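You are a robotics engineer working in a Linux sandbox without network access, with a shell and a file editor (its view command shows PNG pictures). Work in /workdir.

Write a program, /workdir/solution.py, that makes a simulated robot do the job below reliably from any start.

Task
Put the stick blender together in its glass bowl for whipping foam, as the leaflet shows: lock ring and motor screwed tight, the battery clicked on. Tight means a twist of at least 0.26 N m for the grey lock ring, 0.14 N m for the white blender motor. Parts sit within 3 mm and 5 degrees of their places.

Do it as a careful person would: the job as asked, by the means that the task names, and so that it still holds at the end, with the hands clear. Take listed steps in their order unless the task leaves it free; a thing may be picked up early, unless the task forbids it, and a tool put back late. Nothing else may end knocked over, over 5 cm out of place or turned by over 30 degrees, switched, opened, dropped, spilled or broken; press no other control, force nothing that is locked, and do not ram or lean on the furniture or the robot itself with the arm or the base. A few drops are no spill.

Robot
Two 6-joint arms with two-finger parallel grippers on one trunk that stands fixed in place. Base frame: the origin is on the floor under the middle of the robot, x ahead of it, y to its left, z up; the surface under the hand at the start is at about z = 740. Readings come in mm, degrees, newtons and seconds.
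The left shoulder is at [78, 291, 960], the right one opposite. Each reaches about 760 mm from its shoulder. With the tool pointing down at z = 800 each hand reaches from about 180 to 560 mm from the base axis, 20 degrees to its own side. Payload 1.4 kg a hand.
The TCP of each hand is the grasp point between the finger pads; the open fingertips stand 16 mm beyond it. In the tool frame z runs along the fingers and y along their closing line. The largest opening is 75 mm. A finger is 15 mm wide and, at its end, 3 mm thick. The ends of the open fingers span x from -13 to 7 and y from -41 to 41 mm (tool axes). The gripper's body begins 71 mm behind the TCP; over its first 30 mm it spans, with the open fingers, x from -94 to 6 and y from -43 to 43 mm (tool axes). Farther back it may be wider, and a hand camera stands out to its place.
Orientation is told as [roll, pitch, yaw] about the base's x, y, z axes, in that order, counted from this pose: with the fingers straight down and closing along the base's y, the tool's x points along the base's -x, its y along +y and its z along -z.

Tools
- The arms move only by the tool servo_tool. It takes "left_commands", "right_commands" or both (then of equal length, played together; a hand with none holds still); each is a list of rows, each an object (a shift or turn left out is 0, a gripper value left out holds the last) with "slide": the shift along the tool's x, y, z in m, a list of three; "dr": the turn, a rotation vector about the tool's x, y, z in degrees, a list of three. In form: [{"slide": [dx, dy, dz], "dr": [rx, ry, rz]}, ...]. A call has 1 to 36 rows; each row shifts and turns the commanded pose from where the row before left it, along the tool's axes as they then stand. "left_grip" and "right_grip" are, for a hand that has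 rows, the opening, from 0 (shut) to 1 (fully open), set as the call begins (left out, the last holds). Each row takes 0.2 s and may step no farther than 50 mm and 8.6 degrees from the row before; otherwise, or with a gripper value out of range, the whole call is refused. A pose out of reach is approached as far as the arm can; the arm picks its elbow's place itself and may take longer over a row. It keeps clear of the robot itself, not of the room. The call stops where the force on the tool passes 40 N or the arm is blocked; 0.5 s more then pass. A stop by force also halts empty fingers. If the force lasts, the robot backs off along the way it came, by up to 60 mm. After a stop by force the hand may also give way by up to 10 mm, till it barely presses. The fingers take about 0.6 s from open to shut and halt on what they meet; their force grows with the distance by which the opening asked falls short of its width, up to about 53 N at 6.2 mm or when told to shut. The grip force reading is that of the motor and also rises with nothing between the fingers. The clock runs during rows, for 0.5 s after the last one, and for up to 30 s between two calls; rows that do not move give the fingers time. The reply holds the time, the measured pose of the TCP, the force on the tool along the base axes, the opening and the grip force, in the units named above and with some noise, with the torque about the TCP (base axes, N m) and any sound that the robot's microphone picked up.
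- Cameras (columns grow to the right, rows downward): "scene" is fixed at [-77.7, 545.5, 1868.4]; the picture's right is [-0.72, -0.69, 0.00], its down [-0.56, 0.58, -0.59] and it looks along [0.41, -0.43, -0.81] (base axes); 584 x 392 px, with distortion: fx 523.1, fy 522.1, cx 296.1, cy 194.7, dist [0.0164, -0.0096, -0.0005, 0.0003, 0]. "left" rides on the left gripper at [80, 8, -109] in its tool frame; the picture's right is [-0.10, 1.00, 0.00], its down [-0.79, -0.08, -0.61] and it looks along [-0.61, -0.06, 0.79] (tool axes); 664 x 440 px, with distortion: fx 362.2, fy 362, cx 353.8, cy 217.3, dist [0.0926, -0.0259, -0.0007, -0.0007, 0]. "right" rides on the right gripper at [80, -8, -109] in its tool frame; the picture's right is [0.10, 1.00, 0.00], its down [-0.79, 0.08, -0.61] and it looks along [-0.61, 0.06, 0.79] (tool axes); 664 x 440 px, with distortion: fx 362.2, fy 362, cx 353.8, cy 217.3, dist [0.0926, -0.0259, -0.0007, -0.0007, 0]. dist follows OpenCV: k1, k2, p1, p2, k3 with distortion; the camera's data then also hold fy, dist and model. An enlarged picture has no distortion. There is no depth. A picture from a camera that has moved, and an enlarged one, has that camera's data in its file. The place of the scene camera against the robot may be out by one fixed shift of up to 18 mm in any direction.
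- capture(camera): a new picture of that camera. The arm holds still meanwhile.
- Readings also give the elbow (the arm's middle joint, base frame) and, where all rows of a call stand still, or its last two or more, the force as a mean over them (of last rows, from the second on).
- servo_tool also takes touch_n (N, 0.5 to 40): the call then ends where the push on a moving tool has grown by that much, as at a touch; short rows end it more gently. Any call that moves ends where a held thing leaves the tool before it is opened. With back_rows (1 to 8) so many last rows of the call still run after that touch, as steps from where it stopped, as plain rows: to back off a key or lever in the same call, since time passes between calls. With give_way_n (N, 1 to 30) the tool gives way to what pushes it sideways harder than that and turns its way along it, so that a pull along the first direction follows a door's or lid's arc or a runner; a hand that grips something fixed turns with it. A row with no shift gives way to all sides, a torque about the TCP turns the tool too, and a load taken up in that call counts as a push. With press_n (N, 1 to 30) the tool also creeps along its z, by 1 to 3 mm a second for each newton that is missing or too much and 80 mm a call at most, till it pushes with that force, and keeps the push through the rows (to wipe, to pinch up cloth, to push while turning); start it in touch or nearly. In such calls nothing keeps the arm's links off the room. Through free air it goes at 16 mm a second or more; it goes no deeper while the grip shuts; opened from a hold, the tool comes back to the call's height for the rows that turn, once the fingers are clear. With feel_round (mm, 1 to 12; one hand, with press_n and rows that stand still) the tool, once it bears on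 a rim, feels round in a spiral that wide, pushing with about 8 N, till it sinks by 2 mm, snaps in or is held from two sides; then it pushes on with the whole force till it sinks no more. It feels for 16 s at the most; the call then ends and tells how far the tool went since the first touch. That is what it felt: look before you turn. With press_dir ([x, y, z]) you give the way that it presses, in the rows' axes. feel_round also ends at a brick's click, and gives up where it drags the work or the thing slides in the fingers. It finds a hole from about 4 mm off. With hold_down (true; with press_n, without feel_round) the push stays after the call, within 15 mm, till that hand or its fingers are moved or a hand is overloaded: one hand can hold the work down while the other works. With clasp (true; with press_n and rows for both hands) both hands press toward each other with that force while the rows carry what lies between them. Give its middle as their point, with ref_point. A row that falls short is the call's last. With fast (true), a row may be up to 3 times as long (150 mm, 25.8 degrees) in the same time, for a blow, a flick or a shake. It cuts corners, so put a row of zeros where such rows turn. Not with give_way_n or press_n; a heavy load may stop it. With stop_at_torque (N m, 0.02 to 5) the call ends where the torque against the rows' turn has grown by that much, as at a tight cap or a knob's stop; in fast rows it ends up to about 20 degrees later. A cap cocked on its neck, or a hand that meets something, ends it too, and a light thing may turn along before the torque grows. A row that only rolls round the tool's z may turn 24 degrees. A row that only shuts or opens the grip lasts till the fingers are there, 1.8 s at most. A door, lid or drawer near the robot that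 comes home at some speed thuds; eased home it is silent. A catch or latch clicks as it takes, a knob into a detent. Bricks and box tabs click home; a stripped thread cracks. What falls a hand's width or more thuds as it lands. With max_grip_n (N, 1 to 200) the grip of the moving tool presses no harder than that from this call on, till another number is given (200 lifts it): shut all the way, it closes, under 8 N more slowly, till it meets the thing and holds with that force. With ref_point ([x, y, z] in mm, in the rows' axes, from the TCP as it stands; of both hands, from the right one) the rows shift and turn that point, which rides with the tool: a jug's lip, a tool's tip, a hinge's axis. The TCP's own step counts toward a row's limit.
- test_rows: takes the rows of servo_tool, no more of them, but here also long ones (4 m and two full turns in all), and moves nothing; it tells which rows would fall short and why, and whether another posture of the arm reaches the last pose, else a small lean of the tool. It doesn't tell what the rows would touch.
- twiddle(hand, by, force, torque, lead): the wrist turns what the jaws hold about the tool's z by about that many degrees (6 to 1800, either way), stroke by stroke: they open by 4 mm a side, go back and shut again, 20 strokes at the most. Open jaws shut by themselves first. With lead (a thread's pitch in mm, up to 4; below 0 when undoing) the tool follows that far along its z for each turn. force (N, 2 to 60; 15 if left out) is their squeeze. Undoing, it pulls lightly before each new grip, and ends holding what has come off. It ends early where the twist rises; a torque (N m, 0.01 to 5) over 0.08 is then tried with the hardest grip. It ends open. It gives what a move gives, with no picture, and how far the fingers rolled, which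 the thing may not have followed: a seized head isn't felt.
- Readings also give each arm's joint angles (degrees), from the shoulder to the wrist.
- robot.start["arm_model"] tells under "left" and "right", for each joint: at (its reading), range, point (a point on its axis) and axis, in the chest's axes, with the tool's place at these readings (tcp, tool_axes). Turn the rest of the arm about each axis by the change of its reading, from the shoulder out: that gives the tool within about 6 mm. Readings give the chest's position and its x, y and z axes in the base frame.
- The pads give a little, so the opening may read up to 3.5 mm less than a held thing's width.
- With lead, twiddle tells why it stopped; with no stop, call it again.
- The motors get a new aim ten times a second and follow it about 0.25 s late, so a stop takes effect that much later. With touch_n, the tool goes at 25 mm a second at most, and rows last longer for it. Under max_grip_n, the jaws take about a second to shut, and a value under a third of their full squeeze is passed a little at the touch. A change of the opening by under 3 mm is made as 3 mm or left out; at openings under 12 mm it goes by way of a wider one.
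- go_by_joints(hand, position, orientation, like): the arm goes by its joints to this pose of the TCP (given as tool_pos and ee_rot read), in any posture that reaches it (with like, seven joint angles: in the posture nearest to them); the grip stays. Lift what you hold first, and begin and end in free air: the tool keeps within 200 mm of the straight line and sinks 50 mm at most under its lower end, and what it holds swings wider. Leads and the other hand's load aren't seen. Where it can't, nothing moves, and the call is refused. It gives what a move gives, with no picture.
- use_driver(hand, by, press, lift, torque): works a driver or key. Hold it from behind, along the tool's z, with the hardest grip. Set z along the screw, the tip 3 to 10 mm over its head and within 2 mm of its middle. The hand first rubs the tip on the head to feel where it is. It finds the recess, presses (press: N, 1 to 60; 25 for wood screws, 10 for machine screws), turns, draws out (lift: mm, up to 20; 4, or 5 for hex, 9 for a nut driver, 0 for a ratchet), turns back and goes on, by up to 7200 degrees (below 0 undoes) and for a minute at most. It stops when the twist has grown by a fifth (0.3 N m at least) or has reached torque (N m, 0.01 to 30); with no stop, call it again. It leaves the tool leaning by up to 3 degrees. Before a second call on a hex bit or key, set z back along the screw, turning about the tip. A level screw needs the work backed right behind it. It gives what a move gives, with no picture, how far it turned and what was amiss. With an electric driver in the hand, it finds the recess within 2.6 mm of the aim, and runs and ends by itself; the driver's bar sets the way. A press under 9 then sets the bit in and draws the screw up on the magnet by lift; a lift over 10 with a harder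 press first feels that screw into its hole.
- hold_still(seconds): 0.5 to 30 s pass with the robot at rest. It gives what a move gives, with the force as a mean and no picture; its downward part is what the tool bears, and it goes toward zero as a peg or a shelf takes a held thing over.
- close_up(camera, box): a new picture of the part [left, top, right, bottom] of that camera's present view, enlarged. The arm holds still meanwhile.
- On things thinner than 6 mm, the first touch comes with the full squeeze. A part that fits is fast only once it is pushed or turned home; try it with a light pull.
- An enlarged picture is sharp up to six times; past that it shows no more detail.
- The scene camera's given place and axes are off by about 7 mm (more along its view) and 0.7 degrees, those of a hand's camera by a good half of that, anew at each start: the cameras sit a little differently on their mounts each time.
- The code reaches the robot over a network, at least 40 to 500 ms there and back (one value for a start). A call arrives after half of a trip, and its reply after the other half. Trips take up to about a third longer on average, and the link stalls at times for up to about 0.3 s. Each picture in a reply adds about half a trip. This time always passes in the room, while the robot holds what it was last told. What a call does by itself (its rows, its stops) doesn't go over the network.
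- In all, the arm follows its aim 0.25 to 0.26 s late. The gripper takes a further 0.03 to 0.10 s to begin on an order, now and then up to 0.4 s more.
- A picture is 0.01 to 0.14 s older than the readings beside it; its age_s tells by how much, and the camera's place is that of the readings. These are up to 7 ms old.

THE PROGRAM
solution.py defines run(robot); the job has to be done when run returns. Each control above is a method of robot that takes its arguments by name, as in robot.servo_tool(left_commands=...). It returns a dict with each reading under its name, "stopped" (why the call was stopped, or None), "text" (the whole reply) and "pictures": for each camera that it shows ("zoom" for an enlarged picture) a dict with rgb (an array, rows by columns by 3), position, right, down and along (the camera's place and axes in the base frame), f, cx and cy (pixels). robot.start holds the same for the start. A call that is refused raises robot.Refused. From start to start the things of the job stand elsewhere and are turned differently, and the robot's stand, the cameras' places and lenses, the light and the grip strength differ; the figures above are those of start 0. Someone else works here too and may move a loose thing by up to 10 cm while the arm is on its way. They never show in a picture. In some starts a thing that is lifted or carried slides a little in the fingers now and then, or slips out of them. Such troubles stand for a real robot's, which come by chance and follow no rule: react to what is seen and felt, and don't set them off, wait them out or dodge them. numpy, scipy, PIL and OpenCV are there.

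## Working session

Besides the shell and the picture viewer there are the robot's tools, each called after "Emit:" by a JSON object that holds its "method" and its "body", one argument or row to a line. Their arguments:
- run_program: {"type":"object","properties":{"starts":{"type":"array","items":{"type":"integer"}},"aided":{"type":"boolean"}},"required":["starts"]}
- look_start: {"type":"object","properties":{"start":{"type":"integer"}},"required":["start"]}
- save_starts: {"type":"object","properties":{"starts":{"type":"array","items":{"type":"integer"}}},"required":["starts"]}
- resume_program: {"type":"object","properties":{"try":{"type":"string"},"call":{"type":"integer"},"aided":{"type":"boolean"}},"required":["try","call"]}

Start 0 reads:
time_s: 0.0
left_tool_pos: [292.3, 165.1, 1003.1]
left_ee_rot: [0.1, -0.5, -0.4]
left_ft_force: [0.2, -0.1, 0.4]
left_moment: [-0.03, 0.03, 0.01]
left_gripper_width: 75.0
left_gripper_force: 0.1
left_joint angles: [26.3, 7.6, 0.0, 91.2, 80.9, 90.3, 25.8]
left_elbow: [108.9, 276.1, 1222.1]
right_tool_pos: [275.1, -441.2, 965.2]
right_ee_rot: [-0.2, 0.7, -0.5]
right_ft_force: [-0.1, 0.7, 0.0]
right_moment: [0.0, -0.03, 0.04]
right_gripper_width: 75.0
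right_gripper_force: 0.0
right_joint angles: [-28.4, 5.6, 0.0, 102.2, 72.7, 90.6, -27.9]
right_elbow: [100.1, -321.8, 1222.9]
chest position: [0.0, -0.0, 959.9]
chest axes: [[1.0, 0.0004, 0.0], [-0.0004, 1.0, 0.0], [0.0, 0.0, 1.0]]
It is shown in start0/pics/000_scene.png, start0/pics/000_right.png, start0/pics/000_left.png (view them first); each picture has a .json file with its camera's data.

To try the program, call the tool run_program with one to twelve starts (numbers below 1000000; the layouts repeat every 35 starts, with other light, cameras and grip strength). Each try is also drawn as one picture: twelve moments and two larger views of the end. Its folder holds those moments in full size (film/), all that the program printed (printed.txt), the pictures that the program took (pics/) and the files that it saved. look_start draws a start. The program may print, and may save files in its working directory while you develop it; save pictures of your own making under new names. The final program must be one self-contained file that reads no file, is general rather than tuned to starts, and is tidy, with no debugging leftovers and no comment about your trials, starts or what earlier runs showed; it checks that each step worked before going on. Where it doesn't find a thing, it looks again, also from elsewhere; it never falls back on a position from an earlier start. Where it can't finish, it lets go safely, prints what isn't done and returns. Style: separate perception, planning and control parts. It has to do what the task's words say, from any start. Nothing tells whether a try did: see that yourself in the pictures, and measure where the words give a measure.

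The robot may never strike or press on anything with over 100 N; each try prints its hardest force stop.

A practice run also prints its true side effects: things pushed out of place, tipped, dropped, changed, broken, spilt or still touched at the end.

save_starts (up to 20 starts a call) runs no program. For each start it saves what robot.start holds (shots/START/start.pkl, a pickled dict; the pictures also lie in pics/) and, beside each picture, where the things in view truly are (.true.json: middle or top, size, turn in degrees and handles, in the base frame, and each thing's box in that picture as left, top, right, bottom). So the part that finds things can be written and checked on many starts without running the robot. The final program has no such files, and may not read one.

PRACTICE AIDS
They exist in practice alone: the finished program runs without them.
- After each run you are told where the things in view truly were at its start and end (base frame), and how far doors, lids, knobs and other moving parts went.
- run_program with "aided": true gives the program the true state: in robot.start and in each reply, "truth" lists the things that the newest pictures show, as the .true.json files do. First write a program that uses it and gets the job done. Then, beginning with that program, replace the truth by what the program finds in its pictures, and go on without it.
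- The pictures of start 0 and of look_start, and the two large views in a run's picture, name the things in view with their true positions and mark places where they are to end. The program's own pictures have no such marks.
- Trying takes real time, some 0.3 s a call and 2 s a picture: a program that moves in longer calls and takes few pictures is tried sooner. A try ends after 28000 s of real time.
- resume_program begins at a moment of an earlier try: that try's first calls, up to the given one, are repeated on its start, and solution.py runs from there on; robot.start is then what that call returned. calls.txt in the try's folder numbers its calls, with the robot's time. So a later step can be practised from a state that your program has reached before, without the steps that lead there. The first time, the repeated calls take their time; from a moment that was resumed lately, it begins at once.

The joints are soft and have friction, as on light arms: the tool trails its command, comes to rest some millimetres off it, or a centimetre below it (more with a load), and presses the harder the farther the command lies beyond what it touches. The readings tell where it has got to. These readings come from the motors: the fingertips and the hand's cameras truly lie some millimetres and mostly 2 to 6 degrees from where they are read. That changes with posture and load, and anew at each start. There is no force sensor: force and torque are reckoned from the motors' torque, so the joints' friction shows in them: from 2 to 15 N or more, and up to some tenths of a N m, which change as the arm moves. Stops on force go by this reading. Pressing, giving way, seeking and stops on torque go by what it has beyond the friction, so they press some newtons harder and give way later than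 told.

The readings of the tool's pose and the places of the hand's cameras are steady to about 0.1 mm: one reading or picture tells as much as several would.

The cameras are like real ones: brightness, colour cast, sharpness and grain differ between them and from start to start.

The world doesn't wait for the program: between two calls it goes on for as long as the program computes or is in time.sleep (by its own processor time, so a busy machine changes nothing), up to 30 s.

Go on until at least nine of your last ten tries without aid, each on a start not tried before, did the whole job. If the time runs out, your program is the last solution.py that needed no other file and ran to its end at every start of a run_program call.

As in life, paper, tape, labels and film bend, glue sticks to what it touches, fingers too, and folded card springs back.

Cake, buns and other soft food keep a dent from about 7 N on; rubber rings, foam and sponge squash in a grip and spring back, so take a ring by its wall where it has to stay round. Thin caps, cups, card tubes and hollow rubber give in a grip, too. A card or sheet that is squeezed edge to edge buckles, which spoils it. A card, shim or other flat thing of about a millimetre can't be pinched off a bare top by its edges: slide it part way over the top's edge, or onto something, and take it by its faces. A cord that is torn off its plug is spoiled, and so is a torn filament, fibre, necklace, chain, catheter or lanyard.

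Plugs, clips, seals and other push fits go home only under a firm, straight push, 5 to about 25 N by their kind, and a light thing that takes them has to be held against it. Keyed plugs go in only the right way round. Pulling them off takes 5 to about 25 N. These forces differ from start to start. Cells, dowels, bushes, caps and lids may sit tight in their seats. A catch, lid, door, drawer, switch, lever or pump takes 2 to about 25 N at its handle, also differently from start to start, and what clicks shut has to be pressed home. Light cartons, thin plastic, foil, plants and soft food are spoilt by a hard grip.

```bash
cd /workdir && ls -laR . | head -50 && cat start0/pics/*.json; nproc; free -g; python3 -V
```

```text
.:
total 16
drwxr-xr-x  4 agent agent 4096 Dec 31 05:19 .
drwxr-xr-x 22 root  root  4096 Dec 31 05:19 ..
drwxr-xr-x  2 agent agent 4096 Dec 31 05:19 pics
drwxr-xr-x  3 agent agent 4096 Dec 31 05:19 start0

./pics:
total 8
drwxr-xr-x 2 agent agent 4096 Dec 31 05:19 .
drwxr-xr-x 4 agent agent 4096 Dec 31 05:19 ..

./start0:
total 12
drwxr-xr-x 3 agent agent 4096 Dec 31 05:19 .
drwxr-xr-x 4 agent agent 4096 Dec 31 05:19 ..
drwxr-xr-x 2 agent agent 4096 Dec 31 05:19 pics

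./start0/pics:
total 972
drwxr-xr-x 2 agent agent   4096 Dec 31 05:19 .
drwxr-xr-x 3 agent agent   4096 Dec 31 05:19 ..
-rw-r--r-- 1 agent agent    276 Jan  1  1970 000_left.json
-rw-r--r-- 1 agent agent 348493 Jan  1  1970 000_left.png
-rw-r--r-- 1 agent agent    273 Jan  1  1970 000_right.json
-rw-r--r-- 1 agent agent 302871 Jan  1  1970 000_right.png
-rw-r--r-- 1 agent agent    273 Jan  1  1970 000_scene.json
-rw-r--r-- 1 agent agent 316519 Jan  1  1970 000_scene.png
{"position": [211.8, 173.3, 1112.3], "right": [0.1041, 0.9945, 0.003], "down": [0.7807, -0.0836, 0.6194], "along": [0.6163, -0.0621, -0.7852], "f": 362.2, "cx": 353.8, "cy": 217.3, "fy": 362.0, "dist": [0.0926, -0.0259, -0.0007, -0.0007, 0], "model": "radial", "age_s": 0.126}{"position": [196.7, -447.2, 1076.0], "right": [-0.0899, 0.996, -0.0032], "down": [0.795, 0.0736, 0.6022], "along": [0.6, 0.0516, -0.7983], "f": 362.2, "cx": 353.8, "cy": 217.3, "fy": 362.0, "dist": [0.0926, -0.0259, -0.0007, -0.0007, 0], "model": "radial", "age_s": 0.124}{"position": [-77.7, 545.5, 1868.4], "right": [-0.7231, -0.6908, 0.0], "down": [-0.5574, 0.5835, -0.5906], "along": [0.408, -0.427, -0.807], "f": 523.1, "cx": 296.1, "cy": 194.7, "fy": 522.1, "dist": [0.0164, -0.0096, -0.0005, 0.0003, 0], "model": "radial", "age_s": 0.137}2
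               total        used        free      shared  buff/cache   available
Mem:               3           0           3           0           0           3
Swap:              0           0           0
Python 3.13.15
```

View /workdir/start0/pics/000_scene.png

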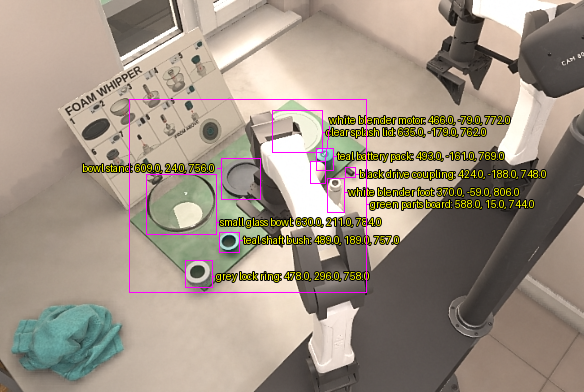

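View /workdir/start0/pics/000_right.png

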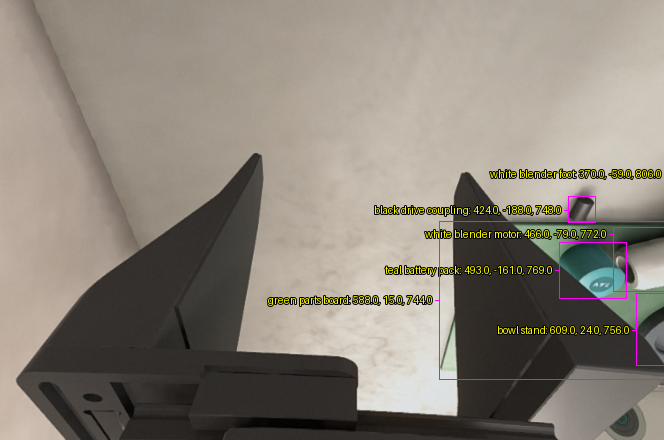

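View /workdir/start0/pics/000_left.png

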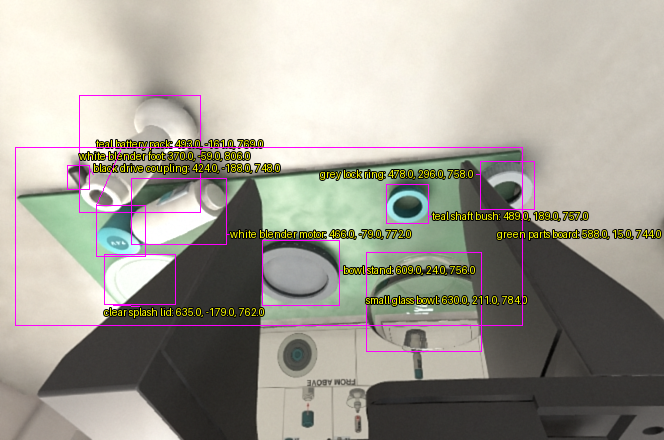

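Emit:
{"method": "save_starts", "body": {
  "starts": [0,1,2,3,4,5,6,7,8,9,10,11,12,13,14,15,16,17,18,19]
}}

```text
shots/0: start.pkl, pics/000_scene.true.json, pics/000_right.true.json, pics/000_left.true.json
shots/1: start.pkl, pics/000_scene.true.json, pics/000_right.true.json, pics/000_left.true.json
shots/2: start.pkl, pics/000_scene.true.json, pics/000_right.true.json, pics/000_left.true.json
shots/3: start.pkl, pics/000_scene.true.json, pics/000_right.true.json, pics/000_left.true.json
shots/4: start.pkl, pics/000_scene.true.json, pics/000_right.true.json, pics/000_left.true.json
shots/5: start.pkl, pics/000_scene.true.json, pics/000_right.true.json, pics/000_left.true.json
shots/6: start.pkl, pics/000_scene.true.json, pics/000_right.true.json, pics/000_left.true.json
shots/7: start.pkl, pics/000_scene.true.json, pics/000_right.true.json, pics/000_left.true.json
shots/8: start.pkl, pics/000_scene.true.json, pics/000_right.true.json, pics/000_left.true.json
shots/9: start.pkl, pics/000_scene.true.json, pics/000_right.true.json, pics/000_left.true.json
shots/10: start.pkl, pics/000_scene.true.json, pics/000_right.true.json, pics/000_left.true.json
shots/11: start.pkl, pics/000_scene.true.json, pics/000_right.true.json, pics/000_left.true.json
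shots/12: start.pkl, pics/000_scene.true.json, pics/000_right.true.json, pics/000_left.true.json
shots/13: start.pkl, pics/000_scene.true.json, pics/000_right.true.json, pics/000_left.true.json
shots/14: start.pkl, pics/000_scene.true.json, pics/000_right.true.json, pics/000_left.true.json
shots/15: start.pkl, pics/000_scene.true.json, pics/000_right.true.json, pics/000_left.true.json
shots/16: start.pkl, pics/000_scene.true.json, pics/000_right.true.json, pics/000_left.true.json
shots/17: start.pkl, pics/000_scene.true.json, pics/000_right.true.json, pics/000_left.true.json
shots/18: start.pkl, pics/000_scene.true.json, pics/000_right.true.json, pics/000_left.true.json
shots/19: start.pkl, pics/000_scene.true.json, pics/000_right.true.json, pics/000_left.true.json
```

```bash
cd /workdir && ls -R shots | head -30; cat shots/0/pics/*scene*.true.json
```

```text
shots:
0
1
10
11
12
13
14
15
16
17
18
19
2
3
4
5
6
7
8
9

shots/0:
pics
start.pkl

shots/0/pics:
000_left.json
000_left.png
000_left.true.json
{"time_s": 0.0, "things": [{"name": "bowl stand", "centre": [609.0, 24.0, 756.0], "size": [126.0, 126.0, 16.0], "yaw": -51.0, "tilt": 0, "foot_top_z": [748.0, 764.0], "box": [221, 158, 260, 199]}, {"name": "small glass bowl", "centre": [630.0, 211.0, 784.0], "size": [168.0, 165.0, 73.0], "yaw": -89.0, "tilt": 0, "foot_top_z": [748.0, 821.0], "box": [146, 174, 216, 234]}, {"name": "white blender foot", "centre": [370.0, -59.0, 806.0], "size": [58.0, 58.0, 132.0], "yaw": -40.0, "tilt": 0, "foot_top_z": [740.0, 872.0], "box": [327, 178, 344, 212]}, {"name": "clear splash lid", "centre": [635.0, -179.0, 762.0], "size": [174.0, 174.0, 28.0], "yaw": -89.0, "tilt": 0, "foot_top_z": [748.0, 776.0], "box": [272, 110, 322, 152]}, {"name": "teal shaft bush", "centre": [489.0, 189.0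, 757.0], "size": [49.0, 49.0, 18.0], "yaw": -89.0, "tilt": 0, "foot_top_z": [748.0, 766.0], "box": [219, 232, 239, 252]}, {"name": "black drive coupling", "centre": [424.0, -188.0, 748.0], "size": [16.0, 16.0, 24.0], "yaw": 88.0, "tilt": 90, "foot_top_z": [737.0, 759.0], "box": [345, 167, 355, 177]}, {"name": "grey lock ring", "centre": [478.0, 296.0, 758.0], "size": [59.0, 59.0, 20.0], "yaw": -32.0, "tilt": 0, "foot_top_z": [748.0, 768.0], "box": [185, 260, 212, 287]}, {"name": "white blender motor", "centre": [466.0, -79.0, 772.0], "size": [49.0, 49.0, 108.0], "yaw": 107.0, "tilt": 91, "foot_top_z": [747.0, 798.0], "box": [310, 161, 325, 183]}, {"name": "teal battery pack", "centre": [493.0, -161.0, 769.0], "size": [47.0, 47.0, 42.0], "yaw": -89.0, "tilt": 0, "foot_top_z": [748.0, 790.0], "box": [316, 148, 333, 170]}, {"name": "green parts board", "centre": [588.0, 15.0, 744.0], "size": [600.0, 290.0, 8.0], "yaw": -89.0, "tilt": 0, "foot_top_z": [740.0, 748.0], "box": [129, 99, 366, 292]}]}
```

Emit:
{"method": "save_starts", "body": {
  "starts": [20,21,22,23,24,25,26,27,28,29,30,31,32,33,34,35,36,37]
}}

```text
shots/20: start.pkl, pics/000_scene.true.json, pics/000_right.true.json, pics/000_left.true.json
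shots/21: start.pkl, pics/000_scene.true.json, pics/000_right.true.json, pics/000_left.true.json
shots/22: start.pkl, pics/000_scene.true.json, pics/000_right.true.json, pics/000_left.true.json
shots/23: start.pkl, pics/000_scene.true.json, pics/000_right.true.json, pics/000_left.true.json
shots/24: start.pkl, pics/000_scene.true.json, pics/000_right.true.json, pics/000_left.true.json
shots/25: start.pkl, pics/000_scene.true.json, pics/000_right.true.json, pics/000_left.true.json
shots/26: start.pkl, pics/000_scene.true.json, pics/000_right.true.json, pics/000_left.true.json
shots/27: start.pkl, pics/000_scene.true.json, pics/000_right.true.json, pics/000_left.true.json
shots/28: start.pkl, pics/000_scene.true.json, pics/000_right.true.json, pics/000_left.true.json
shots/29: start.pkl, pics/000_scene.true.json, pics/000_right.true.json, pics/000_left.true.json
shots/30: start.pkl, pics/000_scene.true.json, pics/000_right.true.json, pics/000_left.true.json
shots/31: start.pkl, pics/000_scene.true.json, pics/000_right.true.json, pics/000_left.true.json
shots/32: start.pkl, pics/000_scene.true.json, pics/000_right.true.json, pics/000_left.true.json
shots/33: start.pkl, pics/000_scene.true.json, pics/000_right.true.json, pics/000_left.true.json
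shots/34: start.pkl, pics/000_scene.true.json, pics/000_right.true.json, pics/000_left.true.json
shots/35: start.pkl, pics/000_scene.true.json, pics/000_right.true.json, pics/000_left.true.json
shots/36: start.pkl, pics/000_scene.true.json, pics/000_right.true.json, pics/000_left.true.json
shots/37: start.pkl, pics/000_scene.true.json, pics/000_right.true.json, pics/000_left.true.json
```

```bash
cd /workdir && python3 -c "
import pickle, numpy as np
d=pickle.load(open('shots/0/start.pkl','rb'))
for k,v in d.items():
    if k=='pictures':
        for c,p in v.items(): print(c,{a:(b.shape if hasattr(b,'shape') else b) for a,b in p.items()})
    else: print(k,v)
"; python3 -c "
import cv2, scipy, numpy; print(cv2.__version__, scipy.__version__, numpy.__version__)"; pip list 2>/dev/null; which gcc g++ cc
```

```text
stopped None
text time_s: 0.0
left_tool_pos: [292.3, 165.1, 1003.1]
left_ee_rot: [0.1, -0.5, -0.4]
left_ft_force: [0.2, -0.1, 0.4]
left_moment: [-0.03, 0.03, 0.01]
left_gripper_width: 75.0
left_gripper_force: 0.1
left_joint angles: [26.3, 7.6, 0.0, 91.2, 80.9, 90.3, 25.8]
left_elbow: [108.9, 276.1, 1222.1]
right_tool_pos: [275.1, -441.2, 965.2]
right_ee_rot: [-0.2, 0.7, -0.5]
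right_ft_force: [-0.1, 0.7, 0.0]
right_moment: [0.0, -0.03, 0.04]
right_gripper_width: 75.0
right_gripper_force: 0.0
right_joint angles: [-28.4, 5.6, 0.0, 102.2, 72.7, 90.6, -27.9]
right_elbow: [100.1, -321.8, 1222.9]
chest position: [0.0, -0.0, 959.9]
chest axes: [[1.0, 0.0004, 0.0], [-0.0004, 1.0, 0.0], [0.0, 0.0, 1.0]]
time_s 0.0
left_tool_pos [292.3, 165.1, 1003.1]
left_ee_rot [0.1, -0.5, -0.4]
left_ft_force [0.2, -0.1, 0.4]
left_moment [-0.03, 0.03, 0.01]
left_gripper_width 75.0
left_gripper_force 0.1
left_joint angles [26.3, 7.6, 0.0, 91.2, 80.9, 90.3, 25.8]
left_elbow [108.9, 276.1, 1222.1]
right_tool_pos [275.1, -441.2, 965.2]
right_ee_rot [-0.2, 0.7, -0.5]
right_ft_force [-0.1, 0.7, 0.0]
right_moment [0.0, -0.03, 0.04]
right_gripper_width 75.0
right_gripper_force 0.0
right_joint angles [-28.4, 5.6, 0.0, 102.2, 72.7, 90.6, -27.9]
right_elbow [100.1, -321.8, 1222.9]
chest position [0.0, -0.0, 959.9]
chest axes [[1.0, 0.0004, 0.0], [-0.0004, 1.0, 0.0], [0.0, 0.0, 1.0]]
scene {'position': (3,), 'right': (3,), 'down': (3,), 'along': (3,), 'f': 523.1, 'cx': 296.1, 'cy': 194.7, 'fy': 522.1, 'dist': (5,), 'model': 'radial', 'age_s': 0.137, 'rgb': (392, 584, 3)}
right {'position': (3,), 'right': (3,), 'down': (3,), 'along': (3,), 'f': 362.2, 'cx': 353.8, 'cy': 217.3, 'fy': 362.0, 'dist': (5,), 'model': 'radial', 'age_s': 0.124, 'rgb': (440, 664, 3)}
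left {'position': (3,), 'right': (3,), 'down': (3,), 'along': (3,), 'f': 362.2, 'cx': 353.8, 'cy': 217.3, 'fy': 362.0, 'dist': (5,), 'model': 'radial', 'age_s': 0.126, 'rgb': (440, 664, 3)}
arm_model {'left': {'at': [26.26, 7.59, 0.0, 91.16, 80.85, 90.34, 25.84], 'range': [[-148.0, 173.0], [-88.0, 118.0], [0.0, 0.0], [2.0, 175.0], [-88.0, 88.0], [2.0, 178.0], [-118.0, 118.0]], 'point': [[60.0, 300.0, -40.9], [77.9, 291.1, 0.0], [77.9, 291.1, 0.0], [109.2, 275.7, 261.7], [334.6, 164.5, 283.7], [370.4, 146.8, 210.0], [335.3, 164.4, 174.4]], 'axis': [[0.0, 0.0, -1.0], [0.4425, 0.8968, 0.0], [0.0, 0.0, 0.0], [0.4425, 0.8968, 0.0], [0.4425, 0.8968, 0.0], [0.8968, -0.4425, 0.0068], [-0.0087, -0.0023, 1.0]], 'slides': [False, False, False, False, False, False, False], 'tcp': [292.5, 165.0, 43.0], 'tool_axes': [[-0.9999, 0.0073, -0.0087], [0.0073, 1.0, 0.0024], [0.0087, 0.0023, -1.0]]}, 'right': {'at': [-28.37, 5.62, 0.0, 102.19, 72.71, 90.56, -27.88], 'range': [[-148.0, 173.0], [-88.0, 118.0], [0.0, 0.0], [2.0, 175.0], [-88.0, 88.0], [2.0, 178.0], [-118.0, 118.0]], 'point': [[60.0, -300.0, -40.9], [77.6, -309.5, 0.0], [77.6, -309.5, 0.0], [100.4, -321.8, 262.7], [321.8, -441.3, 244.9], [355.9, -459.8, 170.5], [320.7, -441.2, 135.6]], 'axis': [[0.0, 0.0, 1.0], [0.4752, 0.8799, 0.0], [0.0, 0.0, 0.0], [0.4752, 0.8799, 0.0], [0.4752, 0.8799, 0.0], [-0.8798, 0.4752, 0.0092], [-0.0128, -0.0042, -0.9999]], 'slides': [False, False, False, False, False, False, False], 'tcp': [275.0, -441.4, 5.2], 'tool_axes': [[-0.9999, 0.0086, 0.0127], [0.0085, 1.0, -0.0043], [-0.0128, -0.0042, -0.9999]]}}
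4.12.0 1.16.1 2.3.5which: no gcc in (/usr/local/sbin:/usr/local/bin:/usr/sbin:/usr/bin:/sbin:/bin)
which: no g++ in (/usr/local/sbin:/usr/local/bin:/usr/sbin:/usr/bin:/sbin:/bin)
which: no cc in (/usr/local/sbin:/usr/local/bin:/usr/sbin:/usr/bin:/sbin:/bin)
```

```bash
cd /workdir && cat > tab.py <<'E'
import json,glob,pickle
T={}
for s in range(38):
    th={}
    for c in ['scene','left','right']:
        for t in json.load(open(f'shots/{s}/pics/000_{c}.true.json'))['things']:
            th[t['name']]=t
    T[s]=th
names=sorted({n for s in T for n in T[s]})
for n in names:
    print(n)
    for s in T:
        t=T[s].get(n)
        if t: print('  ',s,[int(x) for x in t['centre']],[int(x) for x in t['size']],t['yaw'],t['tilt'],t['foot_top_z'], {k:v for k,v in t.items() if k not in('name','centre','size','yaw','tilt','foot_top_z','box')} or '')
E
python3 tab.py
```

```text
black drive coupling
   0 [424, -188, 748] [16, 16, 24] 88.0 90 [737.0, 759.0] 
   1 [495, -399, 748] [16, 16, 24] 3.0 90 [737.0, 759.0] 
   2 [472, -250, 760] [16, 16, 24] 17.0 0 [748.0, 772.0] 
   3 [433, -300, 748] [16, 16, 24] -180.0 90 [739.0, 757.0] 
   4 [452, -278, 760] [16, 16, 24] 141.0 0 [748.0, 772.0] 
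   5 [453, -248, 760] [16, 16, 24] -126.0 0 [748.0, 772.0] 
   6 [570, -358, 748] [16, 16, 24] -19.0 91 [738.0, 758.0] 
   7 [491, -326, 760] [16, 16, 24] -50.0 0 [748.0, 772.0] 
   8 [459, -324, 760] [16, 16, 24] -94.0 0 [748.0, 772.0] 
   9 [399, -227, 760] [16, 16, 24] 147.0 0 [748.0, 772.0] 
   10 [443, -304, 760] [16, 16, 24] 4.0 0 [748.0, 772.0] 
   11 [528, -122, 760] [16, 16, 24] 5.0 0 [748.0, 772.0] 
   12 [493, -193, 760] [16, 16, 24] 175.0 0 [748.0, 772.0] 
   13 [469, -355, 748] [16, 16, 24] 1.0 90 [737.0, 759.0] 
   14 [461, -160, 760] [16, 16, 24] -60.0 0 [748.0, 772.0] 
   15 [427, -367, 760] [16, 16, 24] 42.0 0 [748.0, 772.0] 
   16 [428, -242, 760] [16, 16, 24] 66.0 0 [748.0, 772.0] 
   17 [510, -411, 760] [16, 16, 24] -160.0 0 [748.0, 772.0] 
   18 [461, -273, 760] [16, 16, 24] -118.0 0 [748.0, 772.0] 
   19 [461, -47, 760] [16, 16, 24] -162.0 0 [748.0, 772.0] 
   20 [492, -277, 760] [16, 16, 24] -27.0 0 [748.0, 772.0] 
   22 [414, -219, 748] [16, 16, 24] 87.0 89 [736.0, 759.0] 
   23 [453, -319, 760] [16, 16, 24] 114.0 0 [748.0, 772.0] 
   24 [412, -283, 748] [16, 16, 24] 90.0 90 [739.0, 757.0] 
   25 [447, -215, 760] [16, 16, 24] -178.0 0 [748.0, 772.0] 
   26 [502, -178, 760] [16, 16, 24] -112.0 0 [748.0, 772.0] 
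   27 [443, -259, 760] [16, 16, 24] -39.0 0 [748.0, 772.0] 
   28 [436, -234, 760] [16, 16, 24] -180.0 0 [748.0, 772.0] 
   29 [361, -292, 748] [16, 16, 24] -80.0 90 [737.0, 759.0] 
   30 [415, -158, 748] [16, 16, 24] 75.0 90 [737.0, 759.0] 
   31 [524, -144, 760] [16, 16, 24] 79.0 0 [748.0, 772.0] 
   32 [445, -346, 760] [16, 16, 24] 148.0 0 [748.0, 772.0] 
   33 [461, -423, 760] [16, 16, 24] 156.0 0 [748.0, 772.0] 
   34 [501, -196, 760] [16, 16, 24] -30.0 0 [748.0, 772.0] 
   35 [424, -188, 748] [16, 16, 24] 88.0 90 [737.0, 759.0] 
   36 [495, -399, 748] [16, 16, 24] 3.0 90 [737.0, 759.0] 
   37 [472, -251, 760] [16, 16, 24] 17.0 0 [748.0, 772.0] 
bowl stand
   0 [609, 24, 756] [126, 126, 16] -51.0 0 [748.0, 764.0] 
   1 [585, -80, 756] [126, 126, 16] -90.0 0 [748.0, 764.0] 
   2 [631, -27, 756] [126, 126, 16] 81.0 0 [748.0, 764.0] 
   3 [500, 48, 756] [126, 126, 16] 2.0 0 [748.0, 764.0] 
   4 [573, 24, 756] [126, 126, 16] -176.0 0 [748.0, 764.0] 
   5 [583, 36, 756] [126, 126, 16] 110.0 0 [748.0, 764.0] 
   6 [590, -37, 756] [126, 126, 16] -90.0 0 [748.0, 764.0] 
   7 [594, -128, 756] [126, 126, 16] -3.0 0 [748.0, 764.0] 
   8 [644, -80, 756] [126, 126, 16] -146.0 0 [748.0, 764.0] 
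   9 [592, 19, 756] [126, 126, 16] 179.0 0 [748.0, 764.0] 
   10 [593, -35, 756] [126, 126, 16] -96.0 0 [748.0, 764.0] 
   11 [584, -24, 756] [126, 126, 16] 11.0 0 [748.0, 764.0] 
   12 [655, 14, 756] [126, 126, 16] 171.0 0 [748.0, 764.0] 
   13 [651, -50, 756] [126, 126, 16] -75.0 0 [748.0, 764.0] 
   14 [584, 67, 756] [126, 126, 16] 57.0 0 [748.0, 764.0] 
   15 [568, -140, 756] [126, 126, 16] -95.0 0 [748.0, 764.0] 
   16 [582, -41, 756] [126, 126, 16] 167.0 0 [748.0, 764.0] 
   17 [621, -118, 756] [126, 126, 16] -98.0 0 [748.0, 764.0] 
   18 [599, -23, 756] [126, 126, 16] -176.0 0 [748.0, 764.0] 
   19 [600, -46, 756] [126, 126, 16] 160.0 0 [748.0, 764.0] 
   20 [722, -23, 756] [126, 126, 16] 90.0 0 [748.0, 764.0] 
   21 [635, 44, 756] [126, 126, 16] 11.0 0 [748.0, 764.0] 
   22 [600, -93, 756] [126, 126, 16] -73.0 0 [748.0, 764.0] 
   23 [619, -77, 756] [126, 126, 16] 170.0 0 [748.0, 764.0] 
   24 [593, -96, 756] [126, 126, 16] -91.0 0 [748.0, 764.0] 
   25 [570, -30, 756] [126, 126, 16] -62.0 0 [748.0, 764.0] 
   26 [667, 37, 756] [126, 126, 16] 10.0 0 [748.0, 764.0] 
   27 [577, -41, 756] [126, 126, 16] -112.0 0 [748.0, 764.0] 
   28 [528, -6, 756] [126, 126, 16] -93.0 0 [748.0, 764.0] 
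   29 [605, -125, 756] [126, 126, 16] -85.0 0 [748.0, 764.0] 
   30 [614, 25, 756] [126, 126, 16] -158.0 0 [748.0, 764.0] 
   31 [633, -65, 756] [126, 126, 16] 166.0 0 [748.0, 764.0] 
   32 [532, -120, 756] [126, 126, 16] -89.0 0 [748.0, 764.0] 
   33 [547, -116, 756] [126, 126, 16] 33.0 0 [748.0, 764.0] 
   34 [616, 72, 756] [126, 126, 16] -91.0 0 [748.0, 764.0] 
   35 [609, 24, 756] [126, 126, 16] -51.0 0 [748.0, 764.0] 
   36 [585, -80, 756] [126, 126, 16] -90.0 0 [748.0, 764.0] 
   37 [631, -27, 756] [126, 126, 16] 81.0 0 [748.0, 764.0] 
clear splash lid
   0 [635, -179, 762] [174, 174, 28] -89.0 0 [748.0, 776.0] 
   1 [625, -275, 762] [174, 174, 28] -90.0 0 [748.0, 776.0] 
   2 [620, -218, 762] [174, 174, 28] -87.0 0 [748.0, 776.0] 
   3 [575, -175, 762] [174, 174, 28] -90.0 0 [748.0, 776.0] 
   4 [575, -175, 762] [174, 174, 28] -90.0 0 [748.0, 776.0] 
   5 [584, -161, 762] [174, 174, 28] -89.0 0 [748.0, 776.0] 
   6 [629, -232, 762] [174, 174, 28] -90.0 0 [748.0, 776.0] 
   7 [607, -312, 762] [174, 174, 28] -90.0 0 [748.0, 776.0] 
   8 [604, -273, 762] [174, 174, 28] -94.0 0 [748.0, 776.0] 
   9 [562, -192, 762] [174, 174, 28] -90.0 0 [748.0, 776.0] 
   10 [568, -242, 762] [174, 174, 28] -90.0 0 [748.0, 776.0] 
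   11 [626, -241, 762] [174, 174, 28] -91.0 0 [748.0, 776.0] 
   12 [635, -178, 762] [174, 174, 28] -86.0 0 [748.0, 776.0] 
   13 [617, -229, 762] [174, 174, 28] -90.0 0 [748.0, 776.0] 
   14 [575, -125, 762] [174, 174, 28] -90.0 0 [748.0, 776.0] 
   15 [589, -338, 762] [174, 174, 28] -95.0 0 [748.0, 776.0] 
   16 [575, -234, 762] [174, 174, 28] -90.0 0 [748.0, 776.0] 
   17 [625, -325, 762] [174, 174, 28] -90.0 0 [748.0, 776.0] 
   18 [575, -225, 762] [174, 174, 28] -90.0 0 [748.0, 776.0] 
   19 [569, -251, 762] [174, 174, 28] -90.0 0 [748.0, 776.0] 
   20 [678, -243, 762] [174, 174, 28] -91.0 0 [748.0, 776.0] 
   21 [625, -175, 762] [174, 174, 28] -90.0 0 [748.0, 776.0] 
   22 [635, -282, 762] [174, 174, 28] -87.0 0 [748.0, 776.0] 
   23 [625, -275, 762] [174, 174, 28] -90.0 0 [748.0, 776.0] 
   24 [625, -275, 762] [174, 174, 28] -90.0 0 [748.0, 776.0] 
   25 [575, -225, 762] [174, 174, 28] -90.0 0 [748.0, 776.0] 
   26 [625, -175, 762] [174, 174, 28] -90.0 0 [748.0, 776.0] 
   27 [559, -237, 762] [174, 174, 28] -93.0 0 [748.0, 776.0] 
   28 [559, -202, 762] [174, 174, 28] -93.0 0 [748.0, 776.0] 
   29 [575, -325, 762] [174, 174, 28] -90.0 0 [748.0, 776.0] 
   30 [625, -175, 762] [174, 174, 28] -90.0 0 [748.0, 776.0] 
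   31 [631, -261, 762] [174, 174, 28] -89.0 0 [748.0, 776.0] 
   32 [575, -314, 762] [174, 174, 28] -89.0 0 [748.0, 776.0] 
   33 [573, -328, 762] [174, 174, 28] -91.0 0 [748.0, 776.0] 
   34 [624, -132, 762] [174, 174, 28] -91.0 0 [748.0, 776.0] 
   35 [635, -180, 762] [174, 174, 28] -89.0 0 [748.0, 776.0] 
   36 [625, -275, 762] [174, 174, 28] -90.0 0 [748.0, 776.0] 
   37 [620, -218, 762] [174, 174, 28] -87.0 0 [748.0, 776.0] 
green parts board
   0 [588, 15, 744] [600, 290, 8] -89.0 0 [740.0, 748.0] 
   1 [580, -80, 744] [600, 290, 8] -90.0 0 [740.0, 748.0] 
   2 [566, -25, 744] [600, 290, 8] -87.0 0 [740.0, 748.0] 
   3 [530, 20, 744] [600, 290, 8] -90.0 0 [740.0, 748.0] 
   4 [530, 20, 744] [600, 290, 8] -90.0 0 [740.0, 748.0] 
   5 [537, 34, 744] [600, 290, 8] -89.0 0 [740.0, 748.0] 
   6 [585, -37, 744] [600, 290, 8] -90.0 0 [740.0, 748.0] 
   7 [563, -116, 744] [600, 290, 8] -90.0 0 [740.0, 748.0] 
   8 [572, -76, 744] [600, 290, 8] -94.0 0 [740.0, 748.0] 
   9 [517, 3, 744] [600, 290, 8] -90.0 0 [740.0, 748.0] 
   10 [522, -47, 744] [600, 290, 8] -90.0 0 [740.0, 748.0] 
   12 [578, 21, 744] [600, 290, 8] -92.0 0 [740.0, 748.0] 
   13 [572, -34, 744] [600, 290, 8] -90.0 0 [740.0, 748.0] 
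   14 [530, 70, 744] [600, 290, 8] -90.0 0 [740.0, 748.0] 
   16 [529, -40, 744] [600, 290, 8] -90.0 0 [740.0, 748.0] 
   17 [580, -130, 744] [600, 290, 8] -90.0 0 [740.0, 748.0] 
   18 [530, -30, 744] [600, 290, 8] -90.0 0 [740.0, 748.0] 
   19 [523, -56, 744] [600, 290, 8] -90.0 0 [740.0, 748.0] 
   21 [580, 20, 744] [600, 290, 8] -90.0 0 [740.0, 748.0] 
   22 [578, -82, 744] [600, 290, 8] -91.0 0 [740.0, 748.0] 
   23 [580, -80, 744] [600, 290, 8] -90.0 0 [740.0, 748.0] 
   24 [580, -80, 744] [600, 290, 8] -90.0 0 [740.0, 748.0] 
   25 [530, -30, 744] [600, 290, 8] -90.0 0 [740.0, 748.0] 
   26 [580, 20, 744] [600, 290, 8] -90.0 0 [740.0, 748.0] 
   27 [523, -40, 744] [600, 290, 8] -93.0 0 [740.0, 748.0] 
   28 [523, -5, 744] [600, 290, 8] -93.0 0 [740.0, 748.0] 
   29 [530, -130, 744] [600, 290, 8] -90.0 0 [740.0, 748.0] 
   30 [580, 20, 744] [600, 290, 8] -90.0 0 [740.0, 748.0] 
   31 [582, -67, 744] [600, 290, 8] -89.0 0 [740.0, 748.0] 
   33 [531, -133, 744] [600, 290, 8] -91.0 0 [740.0, 748.0] 
   34 [581, 64, 744] [600, 290, 8] -91.0 0 [740.0, 748.0] 
   36 [580, -80, 744] [600, 290, 8] -90.0 0 [740.0, 748.0] 
   37 [566, -26, 744] [600, 290, 8] -87.0 0 [740.0, 748.0] 
grey lock ring
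   0 [478, 296, 758] [59, 59, 20] -32.0 0 [748.0, 768.0] 
   1 [431, 192, 757] [59, 59, 20] -7.0 15 [739.0, 775.0] 
   2 [383, 238, 754] [59, 59, 20] 167.0 9 [739.0, 770.0] 
   3 [399, 311, 756] [59, 59, 20] -91.0 13 [737.0, 775.0] 
   4 [309, 266, 750] [59, 59, 20] -122.0 0 [740.0, 760.0] 
   5 [404, 369, 750] [59, 59, 20] 136.0 0 [740.0, 760.0] 
   6 [452, 348, 750] [59, 59, 20] 24.0 0 [740.0, 760.0] 
   7 [432, 137, 758] [59, 59, 20] 162.0 0 [748.0, 768.0] 
   8 [482, 226, 758] [59, 59, 20] -58.0 0 [748.0, 768.0] 
   9 [402, 374, 750] [59, 59, 20] 75.0 0 [740.0, 760.0] 
   10 [427, 247, 758] [59, 59, 20] -50.0 0 [748.0, 768.0] 
   11 [477, 237, 758] [59, 59, 20] -128.0 0 [748.0, 768.0] 
   12 [462, 375, 750] [59, 59, 20] -15.0 0 [740.0, 760.0] 
   13 [488, 251, 758] [59, 59, 20] 171.0 0 [748.0, 768.0] 
   14 [420, 392, 755] [59, 59, 20] -60.0 9 [738.0, 771.0] 
   15 [491, 178, 756] [59, 59, 20] -179.0 13 [739.0, 773.0] 
   16 [378, 214, 757] [59, 59, 20] 111.0 15 [738.0, 777.0] 
   17 [453, 115, 758] [59, 59, 20] -7.0 0 [748.0, 768.0] 
   18 [325, 236, 750] [59, 59, 20] 110.0 0 [740.0, 760.0] 
   19 [389, 226, 757] [59, 59, 20] 135.0 14 [739.0, 774.0] 
   20 [512, 308, 750] [59, 59, 20] -4.0 0 [740.0, 760.0] 
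   21 [479, 343, 754] [59, 59, 20] 17.0 9 [739.0, 770.0] 
   22 [478, 227, 756] [59, 59, 20] 38.0 13 [737.0, 776.0] 
   23 [363, 204, 750] [59, 59, 20] -22.0 0 [740.0, 760.0] 
   24 [410, 281, 750] [59, 59, 20] 167.0 0 [740.0, 760.0] 
   25 [398, 246, 758] [59, 59, 20] 80.0 0 [748.0, 768.0] 
   26 [403, 371, 750] [59, 59, 20] -24.0 0 [740.0, 760.0] 
   27 [446, 266, 758] [59, 59, 20] -176.0 16 [739.0, 776.0] 
   28 [442, 316, 755] [59, 59, 20] 51.0 10 [738.0, 772.0] 
   29 [384, 174, 755] [59, 59, 20] -35.0 9 [739.0, 770.0] 
   30 [375, 359, 750] [59, 59, 20] 112.0 0 [740.0, 760.0] 
   31 [408, 172, 754] [59, 59, 20] -79.0 9 [739.0, 770.0] 
   32 [395, 150, 758] [59, 59, 20] -152.0 0 [748.0, 768.0] 
   33 [434, 259, 750] [59, 59, 20] 174.0 0 [740.0, 760.0] 
   34 [468, 345, 758] [59, 59, 20] 165.0 0 [748.0, 768.0] 
   35 [478, 296, 758] [59, 59, 20] -32.0 0 [748.0, 768.0] 
   36 [431, 192, 757] [59, 59, 20] -7.0 15 [739.0, 775.0] 
   37 [383, 238, 754] [59, 59, 20] 167.0 9 [739.0, 770.0] 
small glass bowl
   0 [630, 211, 784] [168, 165, 73] -89.0 0 [748.0, 821.0] 
   1 [631, 93, 784] [168, 165, 73] 8.0 0 [748.0, 821.0] 
   2 [620, 151, 784] [168, 165, 73] 98.0 0 [748.0, 821.0] 
   3 [575, 215, 784] [168, 165, 73] -90.0 0 [748.0, 821.0] 
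   4 [584, 215, 784] [168, 165, 73] -94.0 0 [748.0, 821.0] 
   5 [580, 229, 784] [168, 165, 73] -89.0 0 [748.0, 821.0] 
   6 [630, 158, 784] [168, 165, 73] -90.0 0 [748.0, 821.0] 
   7 [609, 78, 784] [168, 165, 73] -90.0 0 [748.0, 821.0] 
   8 [630, 116, 784] [168, 165, 73] -94.0 0 [748.0, 821.0] 
   9 [563, 198, 784] [168, 165, 73] -90.0 0 [748.0, 821.0] 
   10 [567, 148, 784] [168, 165, 73] -90.0 0 [748.0, 821.0] 
   11 [635, 149, 784] [168, 165, 73] -91.0 0 [748.0, 821.0] 
   12 [629, 215, 784] [168, 165, 73] -92.0 0 [748.0, 821.0] 
   13 [617, 161, 784] [168, 165, 73] -90.0 0 [748.0, 821.0] 
   14 [575, 265, 784] [168, 165, 73] -90.0 0 [748.0, 821.0] 
   15 [626, 51, 784] [168, 165, 73] -95.0 0 [748.0, 821.0] 
   16 [585, 177, 784] [168, 165, 73] -81.0 0 [748.0, 821.0] 
   17 [625, 65, 784] [168, 165, 73] -90.0 0 [748.0, 821.0] 
   18 [575, 165, 784] [168, 165, 73] -90.0 0 [748.0, 821.0] 
   19 [587, 134, 784] [168, 165, 73] -91.0 0 [748.0, 821.0] 
   20 [684, 147, 784] [168, 165, 73] -91.0 0 [748.0, 821.0] 
   21 [625, 215, 784] [168, 165, 73] -90.0 0 [748.0, 821.0] 
   22 [616, 94, 784] [168, 165, 73] 89.0 0 [748.0, 821.0] 
   23 [625, 115, 784] [168, 165, 73] -90.0 0 [748.0, 821.0] 
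   24 [625, 115, 784] [168, 165, 73] -90.0 0 [748.0, 821.0] 
   25 [575, 165, 784] [168, 165, 73] -90.0 0 [748.0, 821.0] 
   26 [625, 215, 784] [168, 165, 73] -90.0 0 [748.0, 821.0] 
   27 [577, 152, 784] [168, 165, 73] -93.0 0 [748.0, 821.0] 
   28 [578, 187, 784] [168, 165, 73] -93.0 0 [748.0, 821.0] 
   29 [575, 65, 784] [168, 165, 73] -90.0 0 [748.0, 821.0] 
   30 [625, 215, 784] [168, 165, 73] -90.0 0 [748.0, 821.0] 
   31 [623, 129, 784] [168, 165, 73] -89.0 0 [748.0, 821.0] 
   32 [581, 59, 784] [168, 165, 73] 6.0 0 [748.0, 821.0] 
   33 [596, 73, 784] [168, 165, 73] -89.0 0 [748.0, 821.0] 
   34 [629, 258, 784] [168, 165, 73] -91.0 0 [748.0, 821.0] 
   35 [630, 210, 784] [168, 165, 73] -89.0 0 [748.0, 821.0] 
   36 [631, 93, 784] [168, 165, 73] 8.0 0 [748.0, 821.0] 
   37 [620, 150, 784] [168, 165, 73] 98.0 0 [748.0, 821.0] 
teal battery pack
   0 [493, -161, 769] [47, 47, 42] -89.0 0 [748.0, 790.0] 
   1 [498, -281, 769] [47, 47, 42] 94.0 0 [748.0, 790.0] 
   2 [418, -199, 767] [47, 47, 42] 75.0 16 [738.0, 795.0] 
   3 [378, -195, 768] [47, 47, 42] 121.0 20 [737.0, 799.0] 
   4 [426, -116, 769] [47, 47, 42] 83.0 0 [748.0, 790.0] 
   5 [385, -169, 767] [47, 47, 42] 84.0 18 [739.0, 795.0] 
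   6 [484, -183, 769] [47, 47, 42] 170.0 0 [748.0, 790.0] 
   7 [434, -293, 769] [47, 47, 42] 88.0 0 [748.0, 790.0] 
   8 [431, -241, 769] [47, 47, 42] 136.0 0 [748.0, 790.0] 
   9 [462, -22, 769] [47, 47, 42] 69.0 0 [748.0, 790.0] 
   10 [384, -251, 769] [47, 47, 42] -155.0 0 [748.0, 790.0] 
   11 [469, -190, 769] [47, 47, 42] -59.0 0 [748.0, 790.0] 
   12 [436, -169, 769] [47, 47, 42] -54.0 0 [748.0, 790.0] 
   13 [435, -233, 769] [47, 47, 42] -83.0 0 [748.0, 790.0] 
   14 [433, -105, 769] [47, 47, 42] -90.0 0 [748.0, 790.0] 
   15 [432, -304, 769] [47, 47, 42] 18.0 0 [748.0, 790.0] 
   16 [370, -163, 766] [47, 47, 42] 172.0 14 [739.0, 793.0] 
   17 [417, -312, 766] [47, 47, 42] 173.0 13 [739.0, 792.0] 
   18 [370, -205, 766] [47, 47, 42] -14.0 14 [739.0, 793.0] 
   19 [369, -291, 767] [47, 47, 42] 76.0 17 [739.0, 795.0] 
   20 [504, -206, 769] [47, 47, 42] 168.0 0 [748.0, 790.0] 
   21 [483, -155, 769] [47, 47, 42] -90.0 0 [748.0, 790.0] 
   22 [421, -318, 768] [47, 47, 42] 123.0 20 [737.0, 799.0] 
   23 [461, -256, 769] [47, 47, 42] -148.0 0 [748.0, 790.0] 
   24 [483, -255, 769] [47, 47, 42] -90.0 0 [748.0, 790.0] 
   25 [366, -217, 765] [47, 47, 42] -168.0 12 [739.0, 792.0] 
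   26 [494, -295, 766] [47, 47, 42] 17.0 14 [739.0, 793.0] 
   27 [418, -211, 769] [47, 47, 42] -93.0 0 [748.0, 790.0] 
   28 [418, -176, 769] [47, 47, 42] -93.0 0 [748.0, 790.0] 
   29 [432, -445, 766] [47, 47, 42] 148.0 14 [738.0, 794.0] 
   30 [468, -291, 767] [47, 47, 42] -56.0 16 [737.0, 796.0] 
   31 [489, -244, 769] [47, 47, 42] -89.0 0 [748.0, 790.0] 
   32 [387, -347, 769] [47, 47, 42] 174.0 0 [748.0, 790.0] 
   33 [396, -324, 769] [47, 47, 42] 134.0 0 [748.0, 790.0] 
   34 [424, -178, 767] [47, 47, 42] -97.0 17 [739.0, 795.0] 
   35 [493, -161, 769] [47, 47, 42] -89.0 0 [748.0, 790.0] 
   36 [498, -281, 769] [47, 47, 42] 93.0 0 [748.0, 790.0] 
   37 [418, -199, 767] [47, 47, 42] 75.0 16 [738.0, 795.0] 
teal shaft bush
   0 [489, 189, 757] [49, 49, 18] -89.0 0 [748.0, 766.0] 
   1 [465, 89, 757] [49, 49, 18] -153.0 0 [748.0, 766.0] 
   2 [460, 145, 757] [49, 49, 18] -87.0 0 [748.0, 766.0] 
   3 [452, 192, 757] [49, 49, 18] -90.0 0 [748.0, 766.0] 
   4 [433, 195, 757] [49, 49, 18] -90.0 0 [748.0, 766.0] 
   5 [394, 216, 757] [49, 49, 18] 92.0 0 [748.0, 766.0] 
   6 [488, 138, 757] [49, 49, 18] -90.0 0 [748.0, 766.0] 
   7 [441, 34, 757] [49, 49, 18] 21.0 0 [748.0, 766.0] 
   8 [442, 103, 757] [49, 49, 18] 89.0 0 [748.0, 766.0] 
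   9 [376, 208, 757] [49, 49, 18] -99.0 0 [748.0, 766.0] 
   10 [378, 128, 757] [49, 49, 18] 73.0 0 [748.0, 766.0] 
   11 [493, 132, 757] [49, 49, 18] -91.0 0 [748.0, 766.0] 
   12 [435, 199, 756] [49, 49, 18] -108.0 23 [736.0, 776.0] 
   13 [433, 134, 757] [49, 49, 18] 98.0 0 [748.0, 766.0] 
   14 [420, 283, 757] [49, 49, 18] 48.0 0 [748.0, 766.0] 
   15 [487, 93, 757] [49, 49, 18] 103.0 0 [748.0, 766.0] 
   16 [386, 124, 757] [49, 49, 18] 20.0 0 [748.0, 766.0] 
   17 [429, 28, 755] [49, 49, 18] 37.0 19 [735.0, 775.0] 
   18 [433, 145, 757] [49, 49, 18] -90.0 0 [748.0, 766.0] 
   19 [439, 123, 757] [49, 49, 18] -161.0 0 [748.0, 766.0] 
   20 [484, 124, 754] [49, 49, 18] -146.0 16 [736.0, 773.0] 
   21 [457, 235, 757] [49, 49, 18] 28.0 0 [748.0, 766.0] 
   22 [461, 98, 757] [49, 49, 18] 61.0 0 [748.0, 766.0] 
   23 [456, 102, 757] [49, 49, 18] -20.0 0 [748.0, 766.0] 
   24 [480, 121, 757] [49, 49, 18] 95.0 0 [748.0, 766.0] 
   25 [379, 155, 755] [49, 49, 18] 54.0 20 [735.0, 775.0] 
   26 [443, 221, 757] [49, 49, 18] 145.0 0 [748.0, 766.0] 
   27 [434, 139, 757] [49, 49, 18] -93.0 0 [748.0, 766.0] 
   28 [428, 198, 757] [49, 49, 18] 122.0 0 [748.0, 766.0] 
   29 [450, 51, 757] [49, 49, 18] -90.0 0 [748.0, 766.0] 
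   30 [447, 197, 757] [49, 49, 18] 74.0 0 [748.0, 766.0] 
   31 [481, 105, 757] [49, 49, 18] -89.0 0 [748.0, 766.0] 
   32 [427, 53, 757] [49, 49, 18] -89.0 0 [748.0, 766.0] 
   33 [438, 44, 757] [49, 49, 18] -91.0 0 [748.0, 766.0] 
   34 [440, 238, 757] [49, 49, 18] -64.0 0 [748.0, 766.0] 
   35 [489, 189, 757] [49, 49, 18] -89.0 0 [748.0, 766.0] 
   36 [465, 89, 757] [49, 49, 18] -153.0 0 [748.0, 766.0] 
   37 [460, 144, 757] [49, 49, 18] -87.0 0 [748.0, 766.0] 
teal t-shirtTraceback (most recent call last):
  File "/workdir/tab.py", line 14, in <module>
    if t: print('  ',s,[int(x) for x in t['centre']],[int(x) for x in t['size']],t['yaw'],t['tilt'],t['foot_top_z'], {k:v for k,v in t.items() if k not in('name','centre','size','yaw','tilt','foot_top_z','box')} or '')
                                                                      ~^^^^^^^^
KeyError: 'size'
```

```bash
cd /workdir && mkdir -p v && python3 -c "
import cv2,numpy as np
ims=[cv2.imread(f'shots/{s}/pics/000_scene.png') for s in range(12)]
print([i.shape for i in ims])
ims=[cv2.resize(i,(584,392)) for i in ims]
cv2.imwrite('v/a.jpg',np.vstack([np.hstack(ims[r*3:r*3+3]) for r in range(4)]))
"
```

```text
[(392, 584, 3), (392, 584, 3), (392, 584, 3), (392, 584, 3), (392, 584, 3), (392, 584, 3), (392, 584, 3), (392, 584, 3), (392, 584, 3), (392, 584, 3), (392, 584, 3), (392, 584, 3)]
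```

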